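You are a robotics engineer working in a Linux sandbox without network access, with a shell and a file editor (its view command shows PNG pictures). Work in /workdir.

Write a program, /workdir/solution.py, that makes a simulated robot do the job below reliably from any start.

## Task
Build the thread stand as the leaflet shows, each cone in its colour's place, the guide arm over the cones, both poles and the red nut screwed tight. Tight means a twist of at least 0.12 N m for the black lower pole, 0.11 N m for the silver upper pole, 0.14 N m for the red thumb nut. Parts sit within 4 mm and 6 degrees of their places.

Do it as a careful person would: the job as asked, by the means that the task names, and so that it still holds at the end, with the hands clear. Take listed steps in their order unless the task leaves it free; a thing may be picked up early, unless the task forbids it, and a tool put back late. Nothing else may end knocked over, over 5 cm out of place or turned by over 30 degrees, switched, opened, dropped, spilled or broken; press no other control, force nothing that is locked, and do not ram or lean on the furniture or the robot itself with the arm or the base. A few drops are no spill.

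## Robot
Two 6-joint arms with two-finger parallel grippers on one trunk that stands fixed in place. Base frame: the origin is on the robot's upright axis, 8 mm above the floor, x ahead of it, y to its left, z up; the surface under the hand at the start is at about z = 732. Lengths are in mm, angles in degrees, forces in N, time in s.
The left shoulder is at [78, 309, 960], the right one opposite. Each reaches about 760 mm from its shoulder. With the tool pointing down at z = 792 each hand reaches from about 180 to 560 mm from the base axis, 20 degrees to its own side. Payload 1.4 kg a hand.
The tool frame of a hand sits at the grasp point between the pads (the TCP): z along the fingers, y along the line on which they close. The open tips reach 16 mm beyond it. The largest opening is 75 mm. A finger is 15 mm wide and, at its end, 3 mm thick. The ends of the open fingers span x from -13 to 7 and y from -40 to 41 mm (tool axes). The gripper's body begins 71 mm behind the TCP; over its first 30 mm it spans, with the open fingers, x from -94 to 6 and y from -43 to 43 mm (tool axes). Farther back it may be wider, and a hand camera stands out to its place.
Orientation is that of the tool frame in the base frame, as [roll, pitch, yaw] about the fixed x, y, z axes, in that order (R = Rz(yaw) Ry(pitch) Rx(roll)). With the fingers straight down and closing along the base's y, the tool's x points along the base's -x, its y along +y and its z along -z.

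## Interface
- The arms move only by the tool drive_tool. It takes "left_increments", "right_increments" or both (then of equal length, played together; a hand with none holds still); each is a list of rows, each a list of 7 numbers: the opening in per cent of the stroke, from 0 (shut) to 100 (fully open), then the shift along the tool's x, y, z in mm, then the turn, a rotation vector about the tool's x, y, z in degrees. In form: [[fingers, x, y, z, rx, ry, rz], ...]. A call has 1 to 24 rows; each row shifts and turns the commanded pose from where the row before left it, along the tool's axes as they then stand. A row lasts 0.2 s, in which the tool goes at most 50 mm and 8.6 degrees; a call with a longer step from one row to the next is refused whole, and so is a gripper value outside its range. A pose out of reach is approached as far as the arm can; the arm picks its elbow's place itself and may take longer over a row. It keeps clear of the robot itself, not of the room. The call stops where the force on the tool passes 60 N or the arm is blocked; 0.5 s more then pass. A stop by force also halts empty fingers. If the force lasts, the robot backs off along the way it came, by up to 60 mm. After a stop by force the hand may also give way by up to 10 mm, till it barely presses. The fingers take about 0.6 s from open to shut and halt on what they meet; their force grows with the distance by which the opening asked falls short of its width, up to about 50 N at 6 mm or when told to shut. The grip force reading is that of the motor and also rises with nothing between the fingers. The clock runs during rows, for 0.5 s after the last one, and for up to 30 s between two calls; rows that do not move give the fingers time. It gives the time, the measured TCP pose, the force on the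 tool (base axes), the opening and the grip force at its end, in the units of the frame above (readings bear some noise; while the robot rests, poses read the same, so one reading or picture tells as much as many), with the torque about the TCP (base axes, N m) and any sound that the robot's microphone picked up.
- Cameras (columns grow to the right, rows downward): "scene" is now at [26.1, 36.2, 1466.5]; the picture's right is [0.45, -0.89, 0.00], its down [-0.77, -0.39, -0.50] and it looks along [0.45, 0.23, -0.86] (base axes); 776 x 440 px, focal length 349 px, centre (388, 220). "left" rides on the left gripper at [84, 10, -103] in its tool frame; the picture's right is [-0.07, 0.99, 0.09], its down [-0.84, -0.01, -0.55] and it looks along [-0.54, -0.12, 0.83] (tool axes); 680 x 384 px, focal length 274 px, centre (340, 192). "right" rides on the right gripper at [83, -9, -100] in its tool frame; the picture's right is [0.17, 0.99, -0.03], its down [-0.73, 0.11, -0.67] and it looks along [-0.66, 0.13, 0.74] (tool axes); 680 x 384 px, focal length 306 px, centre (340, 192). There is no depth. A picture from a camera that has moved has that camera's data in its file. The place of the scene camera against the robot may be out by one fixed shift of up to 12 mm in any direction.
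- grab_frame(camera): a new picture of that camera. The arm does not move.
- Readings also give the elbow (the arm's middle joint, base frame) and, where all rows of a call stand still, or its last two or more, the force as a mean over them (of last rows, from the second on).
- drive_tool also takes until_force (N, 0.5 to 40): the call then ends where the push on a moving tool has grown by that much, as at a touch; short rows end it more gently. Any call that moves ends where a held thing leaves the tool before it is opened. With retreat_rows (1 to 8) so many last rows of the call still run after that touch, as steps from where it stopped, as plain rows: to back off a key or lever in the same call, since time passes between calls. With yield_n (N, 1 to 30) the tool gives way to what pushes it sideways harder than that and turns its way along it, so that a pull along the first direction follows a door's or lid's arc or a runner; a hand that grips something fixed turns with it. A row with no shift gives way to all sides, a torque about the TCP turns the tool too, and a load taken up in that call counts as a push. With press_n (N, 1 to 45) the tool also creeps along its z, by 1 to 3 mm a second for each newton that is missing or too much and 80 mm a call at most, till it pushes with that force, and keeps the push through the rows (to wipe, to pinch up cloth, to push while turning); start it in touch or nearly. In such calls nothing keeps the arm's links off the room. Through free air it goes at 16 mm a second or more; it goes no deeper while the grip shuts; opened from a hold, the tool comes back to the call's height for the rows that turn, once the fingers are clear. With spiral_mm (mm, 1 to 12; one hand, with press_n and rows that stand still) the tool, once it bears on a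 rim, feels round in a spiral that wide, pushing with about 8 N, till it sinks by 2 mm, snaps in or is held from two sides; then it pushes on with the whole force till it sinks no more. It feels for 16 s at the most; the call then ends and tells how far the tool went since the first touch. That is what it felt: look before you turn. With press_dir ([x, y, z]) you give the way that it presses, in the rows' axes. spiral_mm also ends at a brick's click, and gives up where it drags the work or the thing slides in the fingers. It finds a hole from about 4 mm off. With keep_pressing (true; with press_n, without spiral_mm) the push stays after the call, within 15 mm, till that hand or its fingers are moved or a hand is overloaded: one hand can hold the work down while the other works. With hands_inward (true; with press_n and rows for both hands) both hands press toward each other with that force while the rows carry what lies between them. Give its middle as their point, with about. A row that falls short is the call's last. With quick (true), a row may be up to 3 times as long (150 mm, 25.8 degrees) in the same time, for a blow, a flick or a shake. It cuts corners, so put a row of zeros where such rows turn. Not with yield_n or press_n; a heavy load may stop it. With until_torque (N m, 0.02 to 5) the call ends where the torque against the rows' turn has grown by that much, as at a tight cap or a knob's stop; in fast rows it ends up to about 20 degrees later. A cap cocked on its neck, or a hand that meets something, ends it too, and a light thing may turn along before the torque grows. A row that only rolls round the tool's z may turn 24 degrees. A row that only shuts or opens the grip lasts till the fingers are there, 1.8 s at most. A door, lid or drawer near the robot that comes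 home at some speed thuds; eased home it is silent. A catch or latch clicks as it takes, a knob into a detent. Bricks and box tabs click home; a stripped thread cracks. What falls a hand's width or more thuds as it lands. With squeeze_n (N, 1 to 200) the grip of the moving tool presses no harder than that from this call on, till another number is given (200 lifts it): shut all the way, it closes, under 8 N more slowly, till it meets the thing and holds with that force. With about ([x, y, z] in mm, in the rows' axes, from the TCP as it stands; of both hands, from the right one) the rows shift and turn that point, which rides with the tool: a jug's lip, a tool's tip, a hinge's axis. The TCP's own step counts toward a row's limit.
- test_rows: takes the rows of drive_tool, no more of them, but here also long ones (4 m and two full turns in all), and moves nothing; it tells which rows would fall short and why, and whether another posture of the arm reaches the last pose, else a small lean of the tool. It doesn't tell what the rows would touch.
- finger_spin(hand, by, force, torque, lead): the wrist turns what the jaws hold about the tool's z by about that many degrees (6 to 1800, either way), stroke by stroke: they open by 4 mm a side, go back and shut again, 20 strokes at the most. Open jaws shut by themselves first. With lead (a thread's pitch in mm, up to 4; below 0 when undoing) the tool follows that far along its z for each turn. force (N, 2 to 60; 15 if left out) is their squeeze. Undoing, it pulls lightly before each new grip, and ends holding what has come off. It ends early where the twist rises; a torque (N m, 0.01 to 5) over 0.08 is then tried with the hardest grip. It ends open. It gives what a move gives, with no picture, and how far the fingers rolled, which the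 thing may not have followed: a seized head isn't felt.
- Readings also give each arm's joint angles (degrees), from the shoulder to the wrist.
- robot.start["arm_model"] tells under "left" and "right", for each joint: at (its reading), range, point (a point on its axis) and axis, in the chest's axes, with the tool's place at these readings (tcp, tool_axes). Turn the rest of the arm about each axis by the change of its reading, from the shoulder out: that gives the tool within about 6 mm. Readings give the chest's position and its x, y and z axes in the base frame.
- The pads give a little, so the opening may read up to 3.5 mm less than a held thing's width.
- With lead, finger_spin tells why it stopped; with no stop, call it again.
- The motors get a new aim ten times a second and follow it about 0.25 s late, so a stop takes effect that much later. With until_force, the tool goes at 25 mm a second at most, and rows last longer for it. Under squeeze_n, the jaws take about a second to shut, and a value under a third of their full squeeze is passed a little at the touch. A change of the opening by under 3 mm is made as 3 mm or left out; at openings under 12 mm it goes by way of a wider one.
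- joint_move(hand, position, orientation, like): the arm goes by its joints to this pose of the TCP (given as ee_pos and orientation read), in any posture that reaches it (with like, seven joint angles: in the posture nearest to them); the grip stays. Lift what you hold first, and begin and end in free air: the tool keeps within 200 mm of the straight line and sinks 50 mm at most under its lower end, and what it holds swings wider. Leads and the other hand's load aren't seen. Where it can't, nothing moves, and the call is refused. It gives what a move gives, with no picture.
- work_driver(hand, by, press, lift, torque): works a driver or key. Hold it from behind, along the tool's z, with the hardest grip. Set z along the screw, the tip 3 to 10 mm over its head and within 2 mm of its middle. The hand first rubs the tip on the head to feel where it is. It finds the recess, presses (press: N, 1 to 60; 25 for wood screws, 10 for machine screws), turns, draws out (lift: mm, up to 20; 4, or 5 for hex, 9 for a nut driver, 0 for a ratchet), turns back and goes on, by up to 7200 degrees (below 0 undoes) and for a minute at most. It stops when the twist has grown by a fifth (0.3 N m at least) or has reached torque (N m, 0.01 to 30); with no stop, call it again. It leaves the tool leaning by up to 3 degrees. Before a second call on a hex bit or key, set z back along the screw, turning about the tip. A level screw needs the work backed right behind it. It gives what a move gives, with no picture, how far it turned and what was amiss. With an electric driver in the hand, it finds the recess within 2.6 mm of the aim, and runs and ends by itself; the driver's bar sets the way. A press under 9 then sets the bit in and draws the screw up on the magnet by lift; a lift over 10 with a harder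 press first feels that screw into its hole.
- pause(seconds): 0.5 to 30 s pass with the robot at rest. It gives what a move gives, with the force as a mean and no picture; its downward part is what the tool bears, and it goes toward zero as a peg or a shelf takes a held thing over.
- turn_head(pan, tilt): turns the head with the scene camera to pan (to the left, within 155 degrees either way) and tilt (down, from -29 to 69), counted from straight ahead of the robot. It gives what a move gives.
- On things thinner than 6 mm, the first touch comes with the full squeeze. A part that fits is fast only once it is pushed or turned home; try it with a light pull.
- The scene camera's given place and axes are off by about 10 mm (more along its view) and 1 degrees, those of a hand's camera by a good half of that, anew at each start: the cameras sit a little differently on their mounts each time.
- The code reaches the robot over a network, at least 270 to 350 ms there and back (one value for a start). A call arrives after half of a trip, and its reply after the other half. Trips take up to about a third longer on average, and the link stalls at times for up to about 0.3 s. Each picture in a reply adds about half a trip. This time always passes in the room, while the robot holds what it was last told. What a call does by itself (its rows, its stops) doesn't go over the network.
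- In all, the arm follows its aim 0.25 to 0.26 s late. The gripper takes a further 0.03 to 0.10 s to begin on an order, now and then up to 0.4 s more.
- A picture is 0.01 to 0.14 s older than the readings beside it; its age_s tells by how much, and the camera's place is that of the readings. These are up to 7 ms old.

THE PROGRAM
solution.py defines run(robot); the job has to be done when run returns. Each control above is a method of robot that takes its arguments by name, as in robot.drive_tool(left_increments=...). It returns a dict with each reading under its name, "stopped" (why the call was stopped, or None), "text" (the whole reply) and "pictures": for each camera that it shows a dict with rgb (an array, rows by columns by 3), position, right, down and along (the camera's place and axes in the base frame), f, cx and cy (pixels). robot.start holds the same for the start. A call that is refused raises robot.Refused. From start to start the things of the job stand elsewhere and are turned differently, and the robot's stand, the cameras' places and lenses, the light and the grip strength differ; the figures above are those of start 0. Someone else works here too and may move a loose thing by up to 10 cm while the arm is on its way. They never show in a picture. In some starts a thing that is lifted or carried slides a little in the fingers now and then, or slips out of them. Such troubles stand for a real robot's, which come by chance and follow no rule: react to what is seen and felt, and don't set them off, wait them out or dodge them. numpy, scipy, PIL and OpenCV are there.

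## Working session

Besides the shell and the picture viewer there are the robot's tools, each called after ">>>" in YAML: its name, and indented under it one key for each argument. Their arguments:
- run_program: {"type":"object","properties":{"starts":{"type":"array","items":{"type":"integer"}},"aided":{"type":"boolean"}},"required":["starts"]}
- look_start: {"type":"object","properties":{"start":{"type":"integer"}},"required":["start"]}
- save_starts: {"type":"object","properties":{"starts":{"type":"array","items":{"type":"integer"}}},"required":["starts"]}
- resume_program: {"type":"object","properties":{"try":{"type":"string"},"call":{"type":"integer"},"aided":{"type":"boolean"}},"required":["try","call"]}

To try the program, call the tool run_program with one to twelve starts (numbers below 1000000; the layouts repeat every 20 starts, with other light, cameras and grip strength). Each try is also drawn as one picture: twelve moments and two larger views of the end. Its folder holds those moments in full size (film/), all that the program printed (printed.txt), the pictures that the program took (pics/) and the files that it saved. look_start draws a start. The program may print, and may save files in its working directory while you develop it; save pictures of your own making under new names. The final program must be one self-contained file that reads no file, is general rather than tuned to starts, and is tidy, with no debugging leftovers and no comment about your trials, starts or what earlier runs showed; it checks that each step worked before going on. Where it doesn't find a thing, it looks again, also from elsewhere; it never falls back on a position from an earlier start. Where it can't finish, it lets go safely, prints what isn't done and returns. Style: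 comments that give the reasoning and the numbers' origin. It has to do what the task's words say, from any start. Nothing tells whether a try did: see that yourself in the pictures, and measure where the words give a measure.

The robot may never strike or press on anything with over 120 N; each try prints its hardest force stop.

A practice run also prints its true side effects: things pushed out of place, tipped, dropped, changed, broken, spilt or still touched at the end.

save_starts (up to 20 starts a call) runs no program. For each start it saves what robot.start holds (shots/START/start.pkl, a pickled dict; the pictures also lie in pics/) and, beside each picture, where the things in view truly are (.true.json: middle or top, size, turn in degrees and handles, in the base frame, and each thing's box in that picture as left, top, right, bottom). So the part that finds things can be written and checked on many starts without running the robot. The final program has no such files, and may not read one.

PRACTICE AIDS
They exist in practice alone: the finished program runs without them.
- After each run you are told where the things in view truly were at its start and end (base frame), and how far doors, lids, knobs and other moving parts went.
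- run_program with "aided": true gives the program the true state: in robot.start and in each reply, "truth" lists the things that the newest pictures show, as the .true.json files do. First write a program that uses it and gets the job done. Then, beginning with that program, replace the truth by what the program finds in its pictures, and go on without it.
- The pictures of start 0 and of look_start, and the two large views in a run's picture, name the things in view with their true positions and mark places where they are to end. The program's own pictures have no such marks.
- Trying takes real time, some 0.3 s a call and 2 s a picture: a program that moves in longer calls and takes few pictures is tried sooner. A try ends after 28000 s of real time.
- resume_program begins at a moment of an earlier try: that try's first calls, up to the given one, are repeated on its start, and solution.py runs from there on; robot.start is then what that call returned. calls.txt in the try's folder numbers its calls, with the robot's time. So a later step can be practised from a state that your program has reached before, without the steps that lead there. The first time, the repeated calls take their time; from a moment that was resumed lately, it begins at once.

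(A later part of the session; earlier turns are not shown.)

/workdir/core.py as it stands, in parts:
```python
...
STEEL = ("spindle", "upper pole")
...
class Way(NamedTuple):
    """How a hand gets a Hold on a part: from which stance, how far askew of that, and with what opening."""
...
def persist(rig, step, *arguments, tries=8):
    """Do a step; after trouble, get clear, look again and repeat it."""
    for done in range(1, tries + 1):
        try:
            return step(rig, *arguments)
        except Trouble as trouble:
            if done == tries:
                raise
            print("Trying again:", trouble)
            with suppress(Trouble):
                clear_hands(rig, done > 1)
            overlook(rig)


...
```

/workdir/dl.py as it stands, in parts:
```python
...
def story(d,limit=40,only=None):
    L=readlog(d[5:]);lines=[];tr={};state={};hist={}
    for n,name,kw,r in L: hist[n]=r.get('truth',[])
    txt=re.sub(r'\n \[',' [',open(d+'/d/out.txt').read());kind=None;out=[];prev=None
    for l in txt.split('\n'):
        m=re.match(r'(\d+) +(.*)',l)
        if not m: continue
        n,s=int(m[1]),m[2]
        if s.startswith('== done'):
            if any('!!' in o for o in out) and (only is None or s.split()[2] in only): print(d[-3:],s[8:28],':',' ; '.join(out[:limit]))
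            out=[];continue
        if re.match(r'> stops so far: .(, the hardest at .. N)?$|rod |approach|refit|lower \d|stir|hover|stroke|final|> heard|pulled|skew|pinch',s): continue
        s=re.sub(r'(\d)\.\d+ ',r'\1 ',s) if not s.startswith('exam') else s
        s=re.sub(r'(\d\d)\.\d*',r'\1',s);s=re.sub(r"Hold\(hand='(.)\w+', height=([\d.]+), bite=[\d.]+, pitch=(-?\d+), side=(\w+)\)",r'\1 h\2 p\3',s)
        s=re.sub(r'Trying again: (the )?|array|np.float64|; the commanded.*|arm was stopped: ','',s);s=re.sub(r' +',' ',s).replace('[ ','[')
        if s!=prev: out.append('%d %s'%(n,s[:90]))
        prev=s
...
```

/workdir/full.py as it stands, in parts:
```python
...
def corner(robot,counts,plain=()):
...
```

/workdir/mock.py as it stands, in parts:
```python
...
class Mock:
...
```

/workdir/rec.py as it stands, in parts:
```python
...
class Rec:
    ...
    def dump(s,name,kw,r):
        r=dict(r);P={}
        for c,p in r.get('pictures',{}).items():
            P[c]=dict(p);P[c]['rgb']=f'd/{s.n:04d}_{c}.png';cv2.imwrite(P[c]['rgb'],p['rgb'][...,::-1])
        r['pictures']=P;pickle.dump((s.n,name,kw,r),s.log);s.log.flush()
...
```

>>> run_program:
  starts: [625,639,622,627,630,633]
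  aided: true

```text
start 625: the program ran to its end; ended at 2121 s after 1058 calls; force stops 0; side effects: none; picture: runs/050_start625/film.png
truly, at the start (base frame, mm): steel spindle middle [416.0, -225.0, 792.0], turned 64.0 degrees; black cone dish middle [374.0, 553.0, 740.0], turned 104.0 degrees; white cone centre middle [356.0, 151.0, 746.0], turned 78.0 degrees; cream thread cone middle [323.0, 381.0, 785.0], turned -160.0 degrees; steel spindle middle [411.0, -273.0, 792.0], turned 61.0 degrees; black cone dish middle [488.0, 509.0, 740.0], turned 167.0 degrees; white cone centre middle [635.0, 126.0, 746.0], turned -72.0 degrees; orange thread cone middle [527.0, 282.0, 785.0], turned 123.0 degrees; steel spindle middle [405.0, -320.0, 792.0], turned 51.0 degrees; black cone dish middle [641.0, 478.0, 740.0], turned -98.0 degrees; white cone centre middle [556.0, 348.0, 746.0], turned -150.0 degrees; teal thread cone middle [464.0, 348.0, 785.0], turned 148.0 degrees; green guide arm middle [357.0, -47.0, 741.0], turned -94.0 degrees; pink thread eyelet middle [264.0, -130.0, 739.0], turned 150.0 degrees; pink thread eyelet middle [620.0, -199.0, 739.0], turned -26.0 degrees; pink thread eyelet middle [569.0, -232.0, 739.0], turned -65.0 degrees
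truly, at the end (base frame, mm): steel spindle middle [506.0, 3.0, 788.0], turned -15.0 degrees; black cone dish middle [374.0, 553.0, 740.0], turned 104.0 degrees; white cone centre middle [356.0, 151.0, 746.0], turned 78.0 degrees; cream thread cone middle [323.0, 381.0, 785.0], turned -160.0 degrees; steel spindle middle [526.0, 86.0, 788.0], turned 104.0 degrees; black cone dish middle [488.0, 509.0, 740.0], turned 167.0 degrees; white cone centre middle [635.0, 126.0, 746.0], turned -72.0 degrees; orange thread cone middle [527.0, 282.0, 785.0], turned 123.0 degrees; steel spindle middle [343.0, 38.0, 740.0], turned 72.0 degrees; black cone dish middle [641.0, 478.0, 740.0], turned -98.0 degrees; white cone centre middle [556.0, 348.0, 746.0], turned -150.0 degrees; teal thread cone middle [464.0, 348.0, 785.0], turned 148.0 degrees; green guide arm middle [354.0, -54.0, 741.0], turned -96.0 degrees; pink thread eyelet middle [264.0, -130.0, 739.0], turned 150.0 degrees; pink thread eyelet middle [620.0, -199.0, 739.0], turned -26.0 degrees; pink thread eyelet middle [569.0, -232.0, 739.0], turned -65.0 degrees
failed 1056 spindle Trouble('no hand can bring the spindle to its seat')

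start 639: the program ran to its end; ended at 1062 s after 542 calls; force stops 0; side effects: none; picture: runs/050_start639/film.png
truly, at the start (base frame, mm): steel spindle middle [519.0, -103.0, 802.0], turned -3.0 degrees; black cone dish middle [361.0, 664.0, 750.0], turned -102.0 degrees; white cone centre middle [393.0, 487.0, 756.0], turned 83.0 degrees; teal thread cone middle [584.0, 381.0, 795.0], turned -135.0 degrees; steel spindle middle [492.0, -143.0, 802.0], turned 81.0 degrees; black cone dish middle [508.0, 627.0, 750.0], turned 48.0 degrees; white cone centre middle [332.0, 412.0, 756.0], turned 69.0 degrees; cream thread cone middle [483.0, 488.0, 795.0], turned -46.0 degrees; steel spindle middle [465.0, -183.0, 802.0], turned -13.0 degrees; black cone dish middle [627.0, 657.0, 750.0], turned 119.0 degrees; white cone centre middle [421.0, 408.0, 756.0], turned -96.0 degrees; orange thread cone middle [580.0, 475.0, 795.0], turned -75.0 degrees; green guide arm middle [339.0, 258.0, 751.0], turned -95.0 degrees; pink thread eyelet middle [557.0, -52.0, 748.0], turned -53.0 degrees; pink thread eyelet middle [355.0, 55.0, 748.0], turned -7.0 degrees; pink thread eyelet middle [300.0, -26.0, 748.0], turned -60.0 degrees
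truly, at the end (base frame, mm): steel spindle middle [527.0, 150.0, 798.0], turned -149.0 degrees; black cone dish middle [361.0, 664.0, 750.0], turned -102.0 degrees; white cone centre middle [393.0, 487.0, 756.0], turned 83.0 degrees; teal thread cone middle [584.0, 381.0, 795.0], turned -135.0 degrees; steel spindle middle [471.0, 213.0, 798.0], turned 117.0 degrees; black cone dish middle [508.0, 627.0, 750.0], turned 48.0 degrees; white cone centre middle [332.0, 412.0, 756.0], turned 69.0 degrees; cream thread cone middle [483.0, 488.0, 795.0], turned -46.0 degrees; steel spindle middle [551.0, 6.0, 745.0], turned 110.0 degrees; black cone dish middle [627.0, 657.0, 750.0], turned 119.0 degrees; white cone centre middle [421.0, 408.0, 756.0], turned -96.0 degrees; orange thread cone middle [580.0, 475.0, 795.0], turned -75.0 degrees; green guide arm middle [339.0, 258.0, 751.0], turned -95.0 degrees; pink thread eyelet middle [757.0, -77.0, 748.0], turned -66.0 degrees; black lower pole middle [582.0, 200.0, 838.0], turned 65.0 degrees; silver upper pole middle [526.0, -216.0, 828.0], turned -93.0 degrees
failed 537 spindle Trouble('the spindle slipped out of the fingers')

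start 622: the program ran to its end; ended at 1112 s after 557 calls; force stops 0; side effects: none; picture: runs/050_start622/film.png
truly, at the start (base frame, mm): steel spindle middle [458.0, -99.0, 795.0], turned 79.0 degrees; black cone dish middle [296.0, 652.0, 744.0], turned -101.0 degrees; white cone centre middle [328.0, 338.0, 750.0], turned 179.0 degrees; teal thread cone middle [536.0, 478.0, 788.0], turned -7.0 degrees; steel spindle middle [487.0, -137.0, 795.0], turned -138.0 degrees; black cone dish middle [372.0, 577.0, 744.0], turned -140.0 degrees; white cone centre middle [287.0, 458.0, 750.0], turned -166.0 degrees; cream thread cone middle [444.0, 474.0, 788.0], turned -55.0 degrees; steel spindle middle [515.0, -175.0, 795.0], turned 152.0 degrees; black cone dish middle [570.0, 625.0, 744.0], turned -147.0 degrees; white cone centre middle [437.0, 362.0, 750.0], turned 143.0 degrees; orange thread cone middle [358.0, 433.0, 788.0], turned 54.0 degrees; green guide arm middle [330.0, 166.0, 745.0], turned 66.0 degrees; pink thread eyelet middle [483.0, 9.0, 743.0], turned 62.0 degrees; pink thread eyelet middle [297.0, -67.0, 743.0], turned -42.0 degrees; pink thread eyelet middle [321.0, 245.0, 743.0], turned -85.0 degrees
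truly, at the end (base frame, mm): steel spindle middle [467.0, 182.0, 792.0], turned 18.0 degrees; black cone dish middle [296.0, 652.0, 744.0], turned -101.0 degrees; white cone centre middle [328.0, 338.0, 750.0], turned 179.0 degrees; teal thread cone middle [536.0, 478.0, 788.0], turned -7.0 degrees; steel spindle middle [468.0, 266.0, 792.0], turned -98.0 degrees; black cone dish middle [372.0, 577.0, 744.0], turned -140.0 degrees; white cone centre middle [287.0, 458.0, 750.0], turned -166.0 degrees; cream thread cone middle [444.0, 474.0, 788.0], turned -55.0 degrees; steel spindle middle [327.0, -282.0, 740.0], turned -86.0 degrees; black cone dish middle [570.0, 625.0, 744.0], turned -147.0 degrees; white cone centre middle [437.0, 362.0, 750.0], turned 143.0 degrees; orange thread cone middle [358.0, 433.0, 788.0], turned 54.0 degrees; green guide arm middle [346.0, 166.0, 745.0], turned 65.0 degrees; pink thread eyelet middle [483.0, 9.0, 743.0], turned 62.0 degrees; pink thread eyelet middle [297.0, -67.0, 743.0], turned -42.0 degrees; pink thread eyelet middle [321.0, 245.0, 743.0], turned -85.0 degrees
failed 551 spindle Trouble('the spindle slipped out of the fingers')

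start 627: the program ran to its end; ended at 1058 s after 566 calls; force stops 0; side effects: none; picture: runs/050_start627/film.png
truly, at the start (base frame, mm): steel spindle middle [485.0, -90.0, 792.0], turned 147.0 degrees; black cone dish middle [636.0, 295.0, 739.0], turned 111.0 degrees; white cone centre middle [350.0, 261.0, 745.0], turned -74.0 degrees; teal thread cone middle [551.0, 660.0, 784.0], turned -88.0 degrees; steel spindle middle [489.0, -139.0, 792.0], turned 98.0 degrees; black cone dish middle [489.0, 586.0, 739.0], turned -104.0 degrees; white cone centre middle [570.0, 410.0, 745.0], turned -36.0 degrees; cream thread cone middle [395.0, 503.0, 784.0], turned 148.0 degrees; steel spindle middle [492.0, -187.0, 792.0], turned 179.0 degrees; black cone dish middle [610.0, 497.0, 739.0], turned 148.0 degrees; white cone centre middle [458.0, 328.0, 745.0], turned -137.0 degrees; orange thread cone middle [489.0, 419.0, 784.0], turned -95.0 degrees; green guide arm middle [397.0, 75.0, 740.0], turned -103.0 degrees; pink thread eyelet middle [422.0, 9.0, 737.0], turned -65.0 degrees; pink thread eyelet middle [338.0, -146.0, 737.0], turned 4.0 degrees; pink thread eyelet middle [636.0, -104.0, 737.0], turned 71.0 degrees
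truly, at the end (base frame, mm): steel spindle middle [536.0, 153.0, 788.0], turned -70.0 degrees; black cone dish middle [636.0, 295.0, 739.0], turned 111.0 degrees; white cone centre middle [350.0, 261.0, 745.0], turned -74.0 degrees; teal thread cone middle [551.0, 660.0, 784.0], turned -88.0 degrees; steel spindle middle [481.0, 219.0, 788.0], turned 134.0 degrees; black cone dish middle [489.0, 586.0, 739.0], turned -104.0 degrees; white cone centre middle [570.0, 410.0, 745.0], turned -36.0 degrees; cream thread cone middle [395.0, 503.0, 784.0], turned 148.0 degrees; steel spindle middle [590.0, 86.0, 788.0], turned 74.0 degrees; black cone dish middle [610.0, 497.0, 739.0], turned 148.0 degrees; white cone centre middle [458.0, 328.0, 745.0], turned -137.0 degrees; orange thread cone middle [489.0, 419.0, 784.0], turned -95.0 degrees; green guide arm middle [397.0, 75.0, 740.0], turned -103.0 degrees; pink thread eyelet middle [422.0, 9.0, 737.0], turned -65.0 degrees; pink thread eyelet middle [338.0, -146.0, 737.0], turned 4.0 degrees; pink thread eyelet middle [636.0, -104.0, 737.0], turned 71.0 degrees

start 630: the program ran to its end; ended at 819 s after 445 calls; force stops 0; side effects: none; picture: runs/050_start630/film.png
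truly, at the start (base frame, mm): steel spindle middle [488.0, -85.0, 805.0], turned -149.0 degrees; black cone dish middle [327.0, 501.0, 755.0], turned 88.0 degrees; white cone centre middle [264.0, 381.0, 760.0], turned 169.0 degrees; orange thread cone middle [412.0, 523.0, 798.0], turned 138.0 degrees; steel spindle middle [482.0, -131.0, 805.0], turned 153.0 degrees; black cone dish middle [415.0, 605.0, 755.0], turned 108.0 degrees; white cone centre middle [284.0, 305.0, 760.0], turned -62.0 degrees; teal thread cone middle [518.0, 484.0, 798.0], turned -149.0 degrees; steel spindle middle [475.0, -177.0, 805.0], turned -20.0 degrees; black cone dish middle [512.0, 407.0, 755.0], turned -68.0 degrees; white cone centre middle [374.0, 313.0, 760.0], turned 74.0 degrees; cream thread cone middle [341.0, 375.0, 798.0], turned -52.0 degrees; green guide arm middle [337.0, 121.0, 756.0], turned 89.0 degrees; pink thread eyelet middle [527.0, -17.0, 753.0], turned -84.0 degrees; pink thread eyelet middle [360.0, -140.0, 753.0], turned 2.0 degrees; pink thread eyelet middle [618.0, -217.0, 753.0], turned -119.0 degrees
truly, at the end (base frame, mm): steel spindle middle [502.0, 177.0, 801.0], turned 178.0 degrees; black cone dish middle [327.0, 501.0, 755.0], turned 88.0 degrees; white cone centre middle [264.0, 381.0, 760.0], turned 169.0 degrees; orange thread cone middle [412.0, 523.0, 798.0], turned 138.0 degrees; steel spindle middle [466.0, 250.0, 801.0], turned -160.0 degrees; black cone dish middle [415.0, 605.0, 755.0], turned 108.0 degrees; white cone centre middle [284.0, 305.0, 760.0], turned -62.0 degrees; teal thread cone middle [518.0, 484.0, 798.0], turned -149.0 degrees; steel spindle middle [704.0, 53.0, 750.0], turned -4.0 degrees; black cone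 dish middle [512.0, 407.0, 755.0], turned -68.0 degrees; white cone centre middle [374.0, 313.0, 760.0], turned 74.0 degrees; cream thread cone middle [341.0, 375.0, 798.0], turned -52.0 degrees; green guide arm middle [337.0, 121.0, 756.0], turned 89.0 degrees; pink thread eyelet middle [527.0, -17.0, 753.0], turned -84.0 degrees; pink thread eyelet middle [618.0, -217.0, 753.0], turned -119.0 degrees; black lower pole middle [566.0, 209.0, 841.0], turned 88.0 degrees
failed 443 spindle Trouble('no hand can set the spindle aside')

start 633: the program ran to its end; ended at 906 s after 484 calls; force stops 0; side effects: none; picture: runs/050_start633/film.png
truly, at the start (base frame, mm): steel spindle middle [470.0, -41.0, 803.0], turned -175.0 degrees; black cone dish middle [328.0, 587.0, 751.0], turned 171.0 degrees; white cone centre middle [433.0, 673.0, 756.0], turned 167.0 degrees; teal thread cone middle [709.0, 256.0, 796.0], turned -74.0 degrees; steel spindle middle [473.0, -90.0, 803.0], turned -115.0 degrees; black cone dish middle [469.0, 501.0, 751.0], turned 163.0 degrees; white cone centre middle [488.0, 368.0, 756.0], turned -90.0 degrees; cream thread cone middle [387.0, 477.0, 796.0], turned 12.0 degrees; steel spindle middle [476.0, -139.0, 803.0], turned 179.0 degrees; black cone dish middle [598.0, 608.0, 751.0], turned -153.0 degrees; white cone centre middle [594.0, 405.0, 756.0], turned 87.0 degrees; orange thread cone middle [325.0, 406.0, 796.0], turned 49.0 degrees; green guide arm middle [396.0, 144.0, 752.0], turned -79.0 degrees; pink thread eyelet middle [698.0, 159.0, 749.0], turned 58.0 degrees; pink thread eyelet middle [678.0, 5.0, 749.0], turned 152.0 degrees; pink thread eyelet middle [343.0, 55.0, 749.0], turned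 -133.0 degrees
truly, at the end (base frame, mm): steel spindle middle [543.0, 184.0, 800.0], turned 93.0 degrees; black cone dish middle [328.0, 587.0, 751.0], turned 171.0 degrees; white cone centre middle [433.0, 673.0, 756.0], turned 167.0 degrees; teal thread cone middle [709.0, 256.0, 796.0], turned -74.0 degrees; steel spindle middle [584.0, 260.0, 800.0], turned -77.0 degrees; black cone dish middle [469.0, 501.0, 751.0], turned 163.0 degrees; white cone centre middle [488.0, 368.0, 756.0], turned -90.0 degrees; cream thread cone middle [387.0, 477.0, 796.0], turned 12.0 degrees; steel spindle middle [748.0, 66.0, 746.0], turned 178.0 degrees; black cone dish middle [598.0, 608.0, 751.0], turned -153.0 degrees; white cone centre middle [594.0, 405.0, 756.0], turned 87.0 degrees; orange thread cone middle [325.0, 406.0, 796.0], turned 49.0 degrees; green guide arm middle [396.0, 144.0, 752.0], turned -79.0 degrees; pink thread eyelet middle [342.0, -5.0, 749.0], turned 23.0 degrees; pink thread eyelet middle [422.0, 17.0, 749.0], turned 145.0 degrees; pink thread eyelet middle [343.0, 55.0, 749.0], turned -133.0 degrees
failed 481 spindle Trouble('no hand can bring the spindle to its seat')
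```

```bash
cd /workdir; for s in 625 639 622; do echo "== $s"; grep -E "DROP|!!| rod |examined|^[0-9]+ spindle|aside|FAILED|done .* spindle" runs/050_start$s/d/out.txt | grep -v "stops so far" | sed -E 's/Hold\(hand=//; s/, side=None\)//; s/height=//; s/bite=11, //; s/array//; s/np.float64//; s/Trying again: //; s/ +/ /g; s/\.[0-9]+( |\]|,)/\1/3g' | cut -c1-120 | tail -n +3; done
```

```text
== 625
66 examined centre 0.83 [542.14 347 750] (([542, 347, 750]), 0) False
73 examined eyelet 0.84 [ 245.77 -126 741] (([ 249, -128. , 741]), 0) False
79 examined eyelet 0.90 [ 553.11 -230 741] (([ 552, -230, 741]), 0) False
85 examined eyelet 0.83 [ 603.88 -197 740] (([ 603, -198, 740]), 0) False
166 spindle [ 401.15 -223.04 741] 6 'left', 60, pitch=48 True
184 DROP spindle [ 445.68 -162.11 100]
184 !! the left arm was stopped: None
196 rod 0.92
196 examined spindle 0.58 [ 490.79 -124 756] (([ 489, -121, 756]), 90) False
196 spindle [ 454.38 -159.46 756] 233 'right', 60, pitch=114 [[ -0 0 0. ]
230 rod 0.72
230 examined spindle 0.56 [373.47 59 738] (([367, 54, 737 ]), 90) False
230 spindle [ 394.77 -270.82 741] 7 'right', 60, pitch=36 True
322 == done 6 fit_part spindle t=577 real 485 cpu 81
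326 spindle [ 388.79 -318.41 741] 6 'right', 60, pitch=42 True
344 DROP spindle [ 442.88 -248.28 112]
344 !! the right arm was stopped: None
355 rod 0.88
355 examined spindle 0.52 [ 446.04 -225 758] (([ 449, -227, 758]), 90) False
355 spindle [329.17 91.05 737] 120 'right', 85, pitch=78 True
400 == done 7 fit_part spindle t=725 real 610 cpu 103
404 spindle [ 428.09 -276.15 758 ] 99 'right', 85, pitch=78 True
420 DROP spindle [ 505.43 -226.67 77]
420 !! the right arm was stopped: None
431 rod 0.55
431 examined spindle 0.00 [ 496.07 -153 737] 0 False
433 examined spindle 0.00 [ 414.81 -223 758] 0 False
441 rod 0.56
441 examined spindle 0.00 [ 369.65 -181 737] 0 False
450 rod 0.74
450 examined spindle 0.53 [ 438.03 -119 786] (([425, -65, 755]), 91) True
450 spindle [ 413.63 -116.09 756 ] 233 'left', 60, pitch=-54 [[ -0 0 0. ]
466 !! the spindle slipped out of the fingers
481 rod 0.63
481 examined spindle 0.68 [ 423.12 -108 737] (([ 487, -150, 737]), 90) False
481 spindle [ 445.19 -180.19 737] 262 'right', 25, pitch=90 [[ -0 0 0. ]
518 rod 0.73
518 examined spindle 0.60 [369.17 60 737] (([371, 59 , 737]), 90) False
518 spindle [330.54 91.65 737] 262 'right', 60, pitch=90 [[ -0 0 0. ]
554 rod 0.71
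554 examined spindle 0.55 [371.88 59 737] (([367, 54, 737]), 90) False
554 spindle [325.44 85.92 737] 262 'right', 60, pitch=84 [[ -0 0 0. ]
590 rod 0.69
590 examined spindle 0.64 [373.92 61 737] (([372, 62, 737]), 90) False
590 spindle [332.26 95.51 737] 263 'right', 60, pitch=96 [[ -0 0 0. ]
626 rod 0.71
626 examined spindle 0.63 [375.81 60 737] (([376, 60, 737]), 90) False
626 spindle [335.2 92.37 737] 263 'right', 60, pitch=102 [[ -0 0 0. ]
665 rod 0.69
665 examined spindle 0.61 [371.4 63 737] (([370, 61, 737]), 90) False
665 spindle [329.11 93.19 737] 263 'right', 60, pitch=-96 [[ -0 0 0. ]
691 !! the spindle doesn't get to its seat
700 rod 0.71
700 examined spindle 0.54 [371.18 60 737] (([365, 61, 737]), 90) False
700 spindle [323.96 93.25 737] 263 'right', 60, pitch=-96 [[ -0 0 0. ]
736 rod 0.74
736 examined spindle 0.56 [368.08 58 737] (([368, 58, 737]), 90) False
736 spindle [327.84 90.34 737] 263 'right', 60, pitch=-84 [[ -0 0 0. ]
773 rod 0.68
773 examined spindle 0.56 [369.07 62 737] (([365, 58, 737]), 90) False
773 spindle [324.89 91.21 737] 263 'right', 60, pitch=-84 [[ -0 0 0. ]
812 rod 0.70
812 examined spindle 0.56 [369.88 60 737] (([369, 58, 737]), 90) False
812 spindle [326.94 89.43 737] 267 'right', 60, pitch=-108 [[ -0 0 0. ]
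849 rod 0.69
849 examined spindle 0.53 [368.44 58 737] (([365, 55, 737]), 90) False
849 spindle [323.79 87.92 737] 266 'right', 60, pitch=-72 [[ -0 0 0. ]
886 rod 0.71
886 examined spindle 0.56 [370.2 61 737] (([370, 60, 737 ]), 90) False
886 spindle [327.75 90.92 737 ] 267 'right', 60, pitch=-108 [[ -0 0 0. ]
918 !! the spindle doesn't get to its seat
928 rod 0.70
928 examined spindle 0.64 [370.98 61 737] (([371, 61, 737]), 90) False
928 spindle [329.76 93.03 737] 269 'right', 85, pitch=102 [[ -0 0 0. ]
961 rod 0.69
961 examined spindle 0.61 [372.81 61 737] (([370, 54, 737]), 90) False
961 spindle [328.9 86.45 737] 267 'right', 60, pitch=-72 [[ -0 0 0. ]
997 rod 0.73
997 examined spindle 0.54 [369.38 61 737] (([367, 58, 737]), 90) False
997 spindle [326.6 90.85 737] 269 'right', 85, pitch=102 [[ -0 0 0. ]
1013 !! the right arm was stopped: stopped in row 7 (right hand): the held thing left the tool; the commanded pose is no
1024 rod 1.00
1024 examined spindle 0.62 [329.34 51 741] (([294, -17 , 741]), 90) False
1024 spindle [288.41 -69.69 741 ] 110 'right', 85, pitch=78 True
1043 !! the spindle slipped out of the fingers
1056 rod 0.69
1056 examined spindle 0.75 [327.78 46 737] (([328, 39, 741]), 96) True
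1056 FAILED spindle no hand can bring the spindle to its seat
== 639
71 examined eyelet 0.81 [576.23 -57 747] (([576, -57, 747]), 0) False
200 spindle [ 537.42 -106.65 748] 5 'left', 60, pitch=42 True
218 DROP spindle [552.52 -36.16 105]
218 !! the left arm was stopped: None
230 rod 1.10
230 examined spindle 0.60 [572.06 4 744] (([568, 6, 754]), 79) True
230 spindle [ 510.13 -146.57 748] 4 'left', 60, pitch=42 True
277 == done 6 fit_part spindle t=528 real 426 cpu 52
281 spindle [548.53 -42.77 744. ] 201 'right', 60, pitch=108 [[ 1. 0 0. ]
316 rod 0.69
316 examined spindle 0.68 [ 308.14 -279 744] (([ 306, -283, 744]), 90) False
316 spindle [ 483.25 -186.09 748] 8 'right', 60, pitch=51 True
332 DROP spindle [551.18 -59.62 116]
332 !! the right arm was stopped: None
343 rod 0.47
343 examined spindle 0.00 [553.25 3 744 ] 0 False
353 rod 0.49
353 examined spindle 0.00 [561.57 16 744] 0 False
362 rod 0.72
362 examined spindle 0.91 [568.84 65 744] (([544, 90, 750]), 91) False
362 spindle [ 254.61 -286.35 744] 54 'right', 60, pitch=66 True
403 == done 7 fit_part spindle t=781 real 623 cpu 90
408 !! no hand can bring the spindle to its seat
419 rod 0.72
419 examined spindle 0.78 [576.23 57 744] (([541, 86, 759]), 91) True
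419 spindle [507.11 125.37 760] 219 'left', 60, pitch=108 [[ 0 -0 0. ]
424 !! the way to the spindle isn't free
429 == done aside t=839 real 676 cpu 107
429 aside spindle True [506.21 125.68 761] 'left', 60, pitch=108 Way(cost=(49.98735092879897), yaw=np.float64(-49.015370
448 !! the spindle slipped out of the fingers
465 rod 0.71
465 examined spindle 0.85 [480.28 167 744] (([469, 168, 761]), 89) True
465 !! no hand can bring the spindle to its seat
476 rod 0.68
476 examined spindle 0.85 [478.9 168 744] (([464, 173 , 761]), 90) True
476 == done aside t=933 real 757 cpu 124
476 aside spindle True [430.6 213.23 760] 'left', 85, pitch=138 Way(cost=(52.25194132624293), yaw=np.float64(-49.0088334
495 !! the spindle slipped out of the fingers
508 rod 0.63
508 examined spindle 0.56 [474.87 173 744] (([466, 168, 762]), 90) False
508 !! no hand can bring the spindle to its seat
518 rod 0.71
518 examined spindle 0.85 [478.27 169 744] (([467, 170, 761]), 89) True
518 == done aside t=1014 real 830 cpu 141
518 aside spindle True [432.92 210.02 761] 'left', 60, pitch=138 Way(cost=(51.199116029855816), yaw=np.float64(-49.11359
537 FAILED spindle the spindle slipped out of the fingers
== 622
69 examined eyelet 0.94 [332.52 248 743 ] (([332. , 248 , 744]), 0) False
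166 spindle [466.17 -97.94 745] 1 'left', 60, pitch=36 True
189 DROP spindle [518.44 154.66 137]
189 !! the left arm was stopped: None
200 rod 1.02
200 examined spindle 0.72 [484.09 200 759] (([483, 199, 759]), 90) False
200 spindle [455.36 243.58 759] 220 'left', 60, pitch=138 [[ 0 -0 0. ]
232 rod 0.71
232 examined spindle 0.57 [332.1 -1 741 ] (([337, -3, 741]), 90) False
232 spindle [ 494.18 -135.73 745] 4 'left', 60, pitch=42 True
271 == done 6 fit_part spindle t=499 real 420 cpu 76
275 spindle [ 522.35 -173.83 745] 5 'right', 60, pitch=45 True
293 DROP spindle [516.03 112.88 133]
293 !! the right arm was stopped: None
305 rod 0.95
305 examined spindle 0.54 [454.9 69 808] (([470, 71, 759]), 90) False
305 spindle [418.62 63.27 759] 204 'right', 60, pitch=114 [[ 1. 0 0. ]
339 rod 0.54
339 examined spindle 0.00 [ 332.57 -280 741] 0 False
350 rod 0.64
350 examined spindle 0.52 [441.93 51 789] (([469 , 53, 755. ]), 107) True
350 spindle [296.88 36.17 741] 95 'right', 60, pitch=66 True
391 == done 7 fit_part spindle t=745 real 629 cpu 123
396 !! no hand can bring the spindle to its seat
408 rod 0.60
408 examined spindle 0.59 [441.25 51 789] (([474, 53, 759]), 90) False
408 spindle [421.78 55.01 759] 193 'right', 60, pitch=114 [[ 1. 0 0. ]
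421 !! the spindle slipped out of the fingers
436 rod 0.59
436 examined spindle 0.89 [437.31 114 741] (([430, 129, 756]), 91) False
436 !! no hand can bring the spindle to its seat
446 rod 0.66
446 examined spindle 0.90 [438.06 138 741] (([431, 149, 756]), 91) True
446 == done aside t=863 real 732 cpu 151
446 aside spindle True [432.66 202.06 757] 'right', 60, pitch=-60 Way(cost=(53.06508051183313), yaw=np.float64(88.382238
469 !! the spindle slipped out of the fingers
483 rod 0.84
483 examined spindle 0.00 [232.37 323 741] 0 False
487 rod 0.29
487 examined spindle 0.00 [ 505.86 -144 761] 0 False
496 rod 0.61
496 examined spindle 0.55 [434.15 52 789] (([478, 53, 759]), 90) False
496 spindle [426.1 55.91 759] 193 'right', 60, pitch=114 [[ 1. 0 0. ]
513 !! the spindle slipped out of the fingers
528 rod 0.65
528 examined spindle 0.89 [437.85 138 741] (([430, 148, 756]), 91) True
528 !! no hand can bring the spindle to its seat
538 rod 0.79
538 examined spindle 0.55 [437.91 138 741] (([392, 163 , 745]), 90) False
538 spindle [370.43 115.76 746] 196 'right', 85, pitch=120 [[ 1. 0 0. ]
551 FAILED spindle the spindle slipped out of the fingers
```

```bash
cd /workdir && cat > sh.sh <<'EOF'
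#!/bin/bash
grep -E "DROP|!!| rod |examined (spi|upp)|^[0-9]+ (spindle|upper pole)|^[0-9]+ aside|FAILED|done .* (spindle|upper)" runs/$1/d/out.txt | grep -v "stops so far\|stopped: None" | python3 -c "
import sys,re
o=''
for l in sys.stdin:
    l=re.sub(r'Hold\(hand=|, side=None\)|height=|bite=11, |array|np.float64|Trying again: |spindle |examined |real .*|Way.*|pitch=','',l.strip())
    l=re.sub(r'(\d\d+)\.\d*',r'\1',l);l=re.sub(r'[ ,()]+',' ',l)[:80]
    if ' rod ' in l: o=l.split()[-1]+' ';continue
    print(o+l);o=''
"
EOF
chmod +x sh.sh; for s in 627 630 633; do echo "== $s"; ./sh.sh 050_start$s; done; cat rod.py | head -30; cat rr.py | head -30
```

```text
== 627
157 [475 -73 740] 1 'left' 60 36 True
179 DROP [493 169 86]
1.05 190 0.41 [490 191 755] [492 193 755] 90 False
190 [486 245 755] 244 'left' 60 120 [[ 0.74 0.67 0. ]
0.66 222 0.65 [350 -39 736 ] [352 -43 736] 90 False
222 [ 480 -122 740] 3 'left' 60 42 True
263 == done 6 fit_part t=502 
267 [ 484 -171 740 ] 10 'right' 60 51 True
282 DROP [535 -42 130]
0.75 294 0.62 [555 -9.45 736 ] [542 -8.76 747] 107 True
294 [312 -77 736] 90 'left' 85 72 True
335 == done 7 fit_part t=638 
338 !! no hand can bring the to its seat
0.33 350 0.00 [ 450 -267 736] 0 False
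0.67 359 0.76 [ 579 -118 757] [ 591 -180 757] 90 False
359 !! no hand can bring the to its seat
0.30 371 0.00 [ 295 -380 736 ] 0 False
0.59 381 0.73 [528 -12 736 ] [539 -11 750] 106 True
381 [534 -61 764] 223 'right' 60 138 [[ 1. -0.06 0. ]
0.62 417 0.65 [ 373 -322 736 ] [ 374 -320 736] 90 False
417 [ 322 -317 736] 69 'right' 60 66 True
433 DROP [ 480 -270 89]
0.52 445 0.00 [ 498 -278 736] 0 False
0.49 449 0.00 [ 500 -244 735] 0 False
0.87 458 0.65 [ 374 -223 757 ] [ 380 -180 736] 92 True
458 !! no hand can bring the to its seat
0.24 470 0.00 [533 -13 735] 0 False
0.42 481 0.00 [ 535 -397 735] 0 False
0.57 490 0.56 [ 501 -279 735] [ 500 -278 736] 90 False
490 [ 448 -284 736] 201 'right' 60 96 [[ 1. -0.06 0. ]
0.62 519 0.61 [ 368 -320 736 ] [ 366 -315 736] 90 False
519 [ 314 -309 736] 67 'right' 60 66 True
561 == done 8 fit_part t=1042 
== 630
145 [479 -90 751] 2 'left' 60 36 True
165 DROP [508 53 104]
1.11 176 0.59 [529 101 765 ] [530 95 764] 90 False
176 [546 145 764] 261 'right' 85 -48 [[ 0.61 -0.79 0. ]
0.73 215 0.64 [289 2.18 747] [284 1.37 747] 90 False
215 [ 473 -136 751 ] 1 'left' 60 36 True
258 == done 6 fit_part t=469 
262 [ 467 -182 751] 10 'right' 60 54 True
277 DROP [527 29 106]
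0.84 290 0.72 [688 50 747] [691 47 747 ] 90 False
290 [318 -40 747 ] 78 'right' 60 66 True
342 == done 7 fit_part t=622 
346 !! no hand can bring the to its seat
0.82 358 0.52 [470 127 747] [461 133 750] 93 True
358 !! no hand can bring the to its seat
0.71 372 0.49 [ 416 -262 747] [ 423 -257 747] 90 False
372 !! no hand can bring the to its seat
0.90 386 0.55 [442 184 747 ] [426 203 748] 93 True
386 !! no hand can bring the to its seat
0.84 400 0.69 [ 546 -187 767] [ 563 -205 767] 91 False
400 [ 556 -257 768] 237 'right' 60 132 [[ 1. -0.06 0. ]
419 !! the slipped out of the fingers
0.69 433 0.87 [ 559 -213 767] [ 569 -211 753 ] 81 True
433 !! no hand can bring the to its seat
0.66 443 0.44 [ 557 -213 767] [ 582 -199 747] 90 False
443 FAILED no hand can set the aside
== 633
76 aside eyelet False [710 157 741] 'left' 9.5 bite=0 42 
99 aside eyelet False [690 3.29 741] 'left' 9.5 bite=0 48 
226 [481 -41 749] 2 'left' 60 36 True
246 DROP [577 269 88]
1.01 265 0.61 [607 270 763 ] [612 280 764] 90 False
265 [580 238 764] 170 'left' 85 126 [[ 1. 0. 0. ]
0.66 298 0.56 [353 295 745] [355 303 745] 90 False
298 [484 -90 748] 2 'left' 60 36 True
334 == done 6 fit_part t=597 
338 [ 486 -139 749] 4 'left' 60 42 True
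353 DROP [574 46 118]
0.90 365 0.69 [754 63 744] [751 65 745] 90 False
365 [303 303 745] 60 'left' 60 66 True
405 == done 7 fit_part t=736 
408 !! no hand can bring the to its seat
0.38 420 0.00 [656 139 764] 0 False
0.84 429 0.89 [556 264 744] [547 252 750] 90 False
429 !! no hand can bring the to its seat
0.67 440 0.82 [486 137 744] [501 172 754] 92 True
440 !! no hand can bring the to its seat
0.61 450 0.82 [486 137 744] [493 157 754] 93 True
450 !! no hand can set the aside
453 !! no hand can bring the to its seat
459 0.00 [817 346 744] 0 False
0.87 467 0.91 [556 264 744] [549 254 749] 90 False
467 !! no hand can bring the to its seat
0.93 481 0.65 [486 168 763] [507 201 749] 90 False
481 FAILED no hand can bring the to its seat
from core import *
def rod_merits(view, kind, scale, middles, axes):
    C, shape = view.camera.pose(), SHAPES[kind]
    heights = np.linspace(2, shape.high[2] - 2, 16)
    radii = np.array([next(s.r0 for s in shape.solids if z < s.z1) for z in heights])
    P = middles[:, None] + scale * axes[:, None] * (heights - shape.middle[2])[:, None]
    side = scale * unit(np.cross(axes, middles - C[:3, 3]))[:, None] * radii[:, None]
    uv = view.project(P, C)
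    side = view.project(P + side, C) - uv
    way = np.round(np.arctan2(*(uv[:, -1] - uv[:, 0]).T) / np.pi * -8).astype(int)[:, None] % 8
    maps=view.edge_maps()
    def edges(across):
        at = np.clip(np.round(uv + across), 0, view.size - 1).astype(int)
        return maps[way, at[..., 1], at[..., 0]]
    inside = np.array([edges(k * side) for k in (-1, -0.6, -0.2, 0.2, 0.6, 1)])
    outside = np.array([edges(k * (side + 4 * unit(side))) for k in (-1, 1)])
    at = np.clip(np.round(uv), 0, view.size - 1).astype(int)
    long = np.minimum(1, 1.6 * norm(np.cross(axes, unit(middles - C[:3, 3])), axis=1))
    return long * ((inside.mean(0) + np.minimum(inside[0], inside[-1]) - outside.mean(0)) * view.grey[at[..., 1], at[..., 0]]).mean(1)
def settle_rod(world, views, kind, middles, axes):
    random, scale = np.random.default_rng(0), world.belief.x[world.size][0]
    for width in (4, 2.5, 1.5, 1, 0.6, 0.3, 0):
        merits = np.mean([rod_merits(view, kind, scale, middles, axes) for view in views], axis=0)
        best = np.repeat(np.argsort(-merits)[:30], 40)
        noise = width * random.normal(size=(3, len(best), 3)) * (np.arange(len(best)) % 40 > 0)[:, None]
        middles = middles[best] + noise[0] + 3 * noise[1, :, :1] * axes[best]
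        axes = unit(axes[best] + noise[2] / 50)
    return merits.max(), middles[0], axes[0]
"""replay a logged run from a checkpoint with the present code; hooks may watch"""
import sys;sys.path[:0]=['/workdir']
import os,full,core,mock
from dv import *
def rerun(d,n,stop=1e9):
    os.makedirs('/tmp/rr/d',exist_ok=True);os.chdir('/tmp/rr')
    M=mock.Mock(d);M.i=[i for i,l in enumerate(M.L) if l[0]==n][-1];M.L=[l for l in M.L if l[0]<=stop]
    import re;full.DROPS.clear();full.S['armed']=None;step=0
    for l in open(f'/workdir/runs/{d}/d/out.txt'):
        m=re.match(r'\d+ == done (\d+)',l);step=int(m[1])+1 if m else step
        if ' DROP ' in l and 'at hover' not in l: full.DROPS.add(step)
    try: full.go(M,f'/workdir/runs/{d}/d/ck_{n}.pkl')
    except mock.Done as e: print('done',e)
    os.chdir('/workdir');return full.S['rig']
```

```bash
cd /workdir && cat mock.py | head -30; sed -n 1,94p src/d_world.py | grep -n "class Thing" ; grep -n "class Frame" -A42 src/c_kin.py; grep -n "class Thing" -A50 src/*.py | cut -d- -f3- | head -60
```

```text
"""re-run the program that made a run on its logged replies (same code => same calls)"""
import pickle,cv2
class Done(BaseException): pass
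class Mock:
    class Refused(Exception): pass
    def __init__(s,d):
        s.d=d;f=open(f'/workdir/runs/{d}/d/log.pkl','rb');s.L=[]
        while True:
            try: s.L.append(pickle.load(f))
            except EOFError: break
        s.i=0;s.n=s.L[0][0];s.start=s.load(s.L[0][3])
    def load(s,r):
        r=dict(r);r['pictures']={c:dict(p,rgb=cv2.imread(f'/workdir/runs/{s.d}/'+p['rgb'])[...,::-1]) for c,p in r['pictures'].items()};return r
    def __getattr__(s,name):
        def f(**kw):
            s.i+=1
            if s.i>=len(s.L): raise Done('end')
            s.n,nm,k,r=s.L[s.i]
            if nm!=name or k.get('camera')!=kw.get('camera'): raise Done(('diverged',s.n,nm,name))
            return s.load(r)
        return f
221:class Frame:
222-    """A frame that rides on another at an uncertain place."""
223-
224-    def __init__(self, parent, local, spread):
225-        self.belief, self.parent, self.local = parent.belief, parent, local
226-        self.index = self.belief.add(0, spread)
227-
228-    def relative(self):
229-        return nudged(self.local, self.belief.x[self.index])
230-
231-    def pose(self):
232-        return self.parent.pose() @ self.relative()
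233-
234-    def twists(self):
235-        V, T = self.parent.twists(), self.parent.pose()
236-        V[:, self.index] = free_twists(T[:3, :3], (T @ self.relative())[:3, 3])
237-        return V
238-
239-
240-class Still:
241-    """A camera as it stood at one moment, taken as certain."""
242-
243-    def __init__(self, camera):
244-        self.place, self.none = camera.pose(), 0 * camera.twists()
245-
246-    def pose(self):
247-        return self.place
248-
249-    def twists(self):
250-        return self.none
251-
252-
253-class Thing(Frame):
254-    """A part of the kit: on the table, on another part or in a hand."""
255-
256-    def __init__(self, kind, size, parent, local, spread):
257-        super().__init__(parent, local, spread)
258-        self.kind, self.shape, self.size = kind, SHAPES[kind], size
259-        self.axis = np.array([*{"guide arm": GUIDE_HUB, "foot": FOOT_STUD}.get(kind, (0, 0)), 0.0])     # where it mates
260-        self.shown = 0.0        # share of its edges that the last picture should have shown
261-        self.match = None       # share of those that it did show; None if out of sight
262-        self.support = 0.0      # the same with its faint edges counted in
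263-        self.steady = False     # a hand's camera has seen it since it last moved
src/c_kin.py:253:class Thing(Frame):
    """A part of the kit: on the table, on another part or in a hand."""

    def __init__(self, kind, size, parent, local, spread):
        super().__init__(parent, local, spread)
        self.kind, self.shape, self.size = kind, SHAPES[kind], size
        self.axis = np.array([*{"guide arm": GUIDE_HUB, "foot": FOOT_STUD}.get(kind, (0, 0)), 0.0])     # where it mates
        self.shown = 0.0        # share of its edges that the last picture should have shown
        self.match = None       # share of those that it did show; None if out of sight
        self.support = 0.0      # the same with its faint edges counted in
        self.steady = False     # a hand's camera has seen it since it last moved
        self.examined = False   # and the face that it rests on has been checked
        self.sighting = None    # the head's picture in which it turned up
        self.built = False
        self.home = local       # where it was last put, on its parent
        self.twist = None       # N m to which it has been screwed tight

    def scale(self):
        return self.belief.x[self.size][0]

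    def relative(self):
        T = super().relative()
        if isinstance(self.parent, Thing):
            T[:3, 3] *= self.scale()
        return T

    def root(self):
        return self.parent.root() if isinstance(self.parent, Thing) else self

    def point(self, local):
        return apply(self.pose(), np.multiply(local, self.scale()))

    def put(self, parent, local, spread):
        self.parent, self.local, self.steady, self.examined, self.sighting = parent, local, False, False, None
        if isinstance(parent, Thing):
            self.local = pose(local[:3, :3], local[:3, 3] / self.scale())
        self.home = self.local
        self.belief.reset(self.index, 0, spread)

    def loosen(self, spread):
        self.belief.loosen(self.index, spread)

    def absorb(self):
        """Take the filter's correction into the pose, so that the next one is small again."""
        self.local = nudged(self.local, self.belief.x[self.index])
        self.belief.x[self.index] = 0

    def doubt(self, pivot, shift, tilt):
        """Independent errors of the pose, as columns: shifts, and turns about a pivot in the parent's frame."""
        errors = np.diag(np.r_[shift, tilt].astype(float))
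        errors[:3, 3:] = np.cross(np.diag(tilt) * RAD, self.relative()[:3, 3] - pivot).T
```

```bash
cd /workdir && mkdir -p /tmp/rd && cat > rd.py <<'EOF'
"""replay corner runs, pickling each examination of a steel rod"""
import sys;sys.path[:0]=['/workdir']
import os,full,core,mock,rec
from dv import *
d=sys.argv[1];stop=int(sys.argv[2])
os.makedirs(f'/tmp/rd/{d}/d',exist_ok=True);os.chdir(f'/tmp/rd/{d}')
M=mock.Mock(d);M.L=[l for l in M.L if l[0]<=stop]
core.keep_up=full._ku;full.ck=lambda name:None
_pp=core.possible_poses
def pp(w,shots,t):
    if t.kind in STEEL: pickle.dump((w,shots,t),open(f'/tmp/rd/{d[-3:]}_{full.S["rig"].robot.n}.pkl','wb'))
    return _pp(w,shots,t)
core.possible_poses=pp
try: full.corner(M,dict(lower=0,spindle=[1,1,1],centre=[],cone=[]))
except mock.Done as e: print(d,'done',e)
EOF
export OMP_NUM_THREADS=1; time ( (for s in 625 639 630; do python3 rd.py 050_start$s 560; done > o1.txt 2>&1 & for s in 622 627 633; do python3 rd.py 050_start$s 560; done > o2.txt 2>&1; wait) ); tail -n 4 o1.txt o2.txt | cut -c1-150; ls /tmp/rd/*.pkl | wc -l; du -sh /tmp/rd
```

```text
==> o1.txt <==
050_start625 done end
failed 537 spindle Trouble('the spindle slipped out of the fingers')
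failed 443 spindle Trouble('no hand can set the spindle aside')

==> o2.txt <==
failed 551 spindle Trouble('the spindle slipped out of the fingers')
050_start627 done end
failed 481 spindle Trouble('no hand can bring the spindle to its seat')
65
4.1G	/tmp/rd
real	8m17.184s
user	15m8.790s
sys	0m7.301s
```

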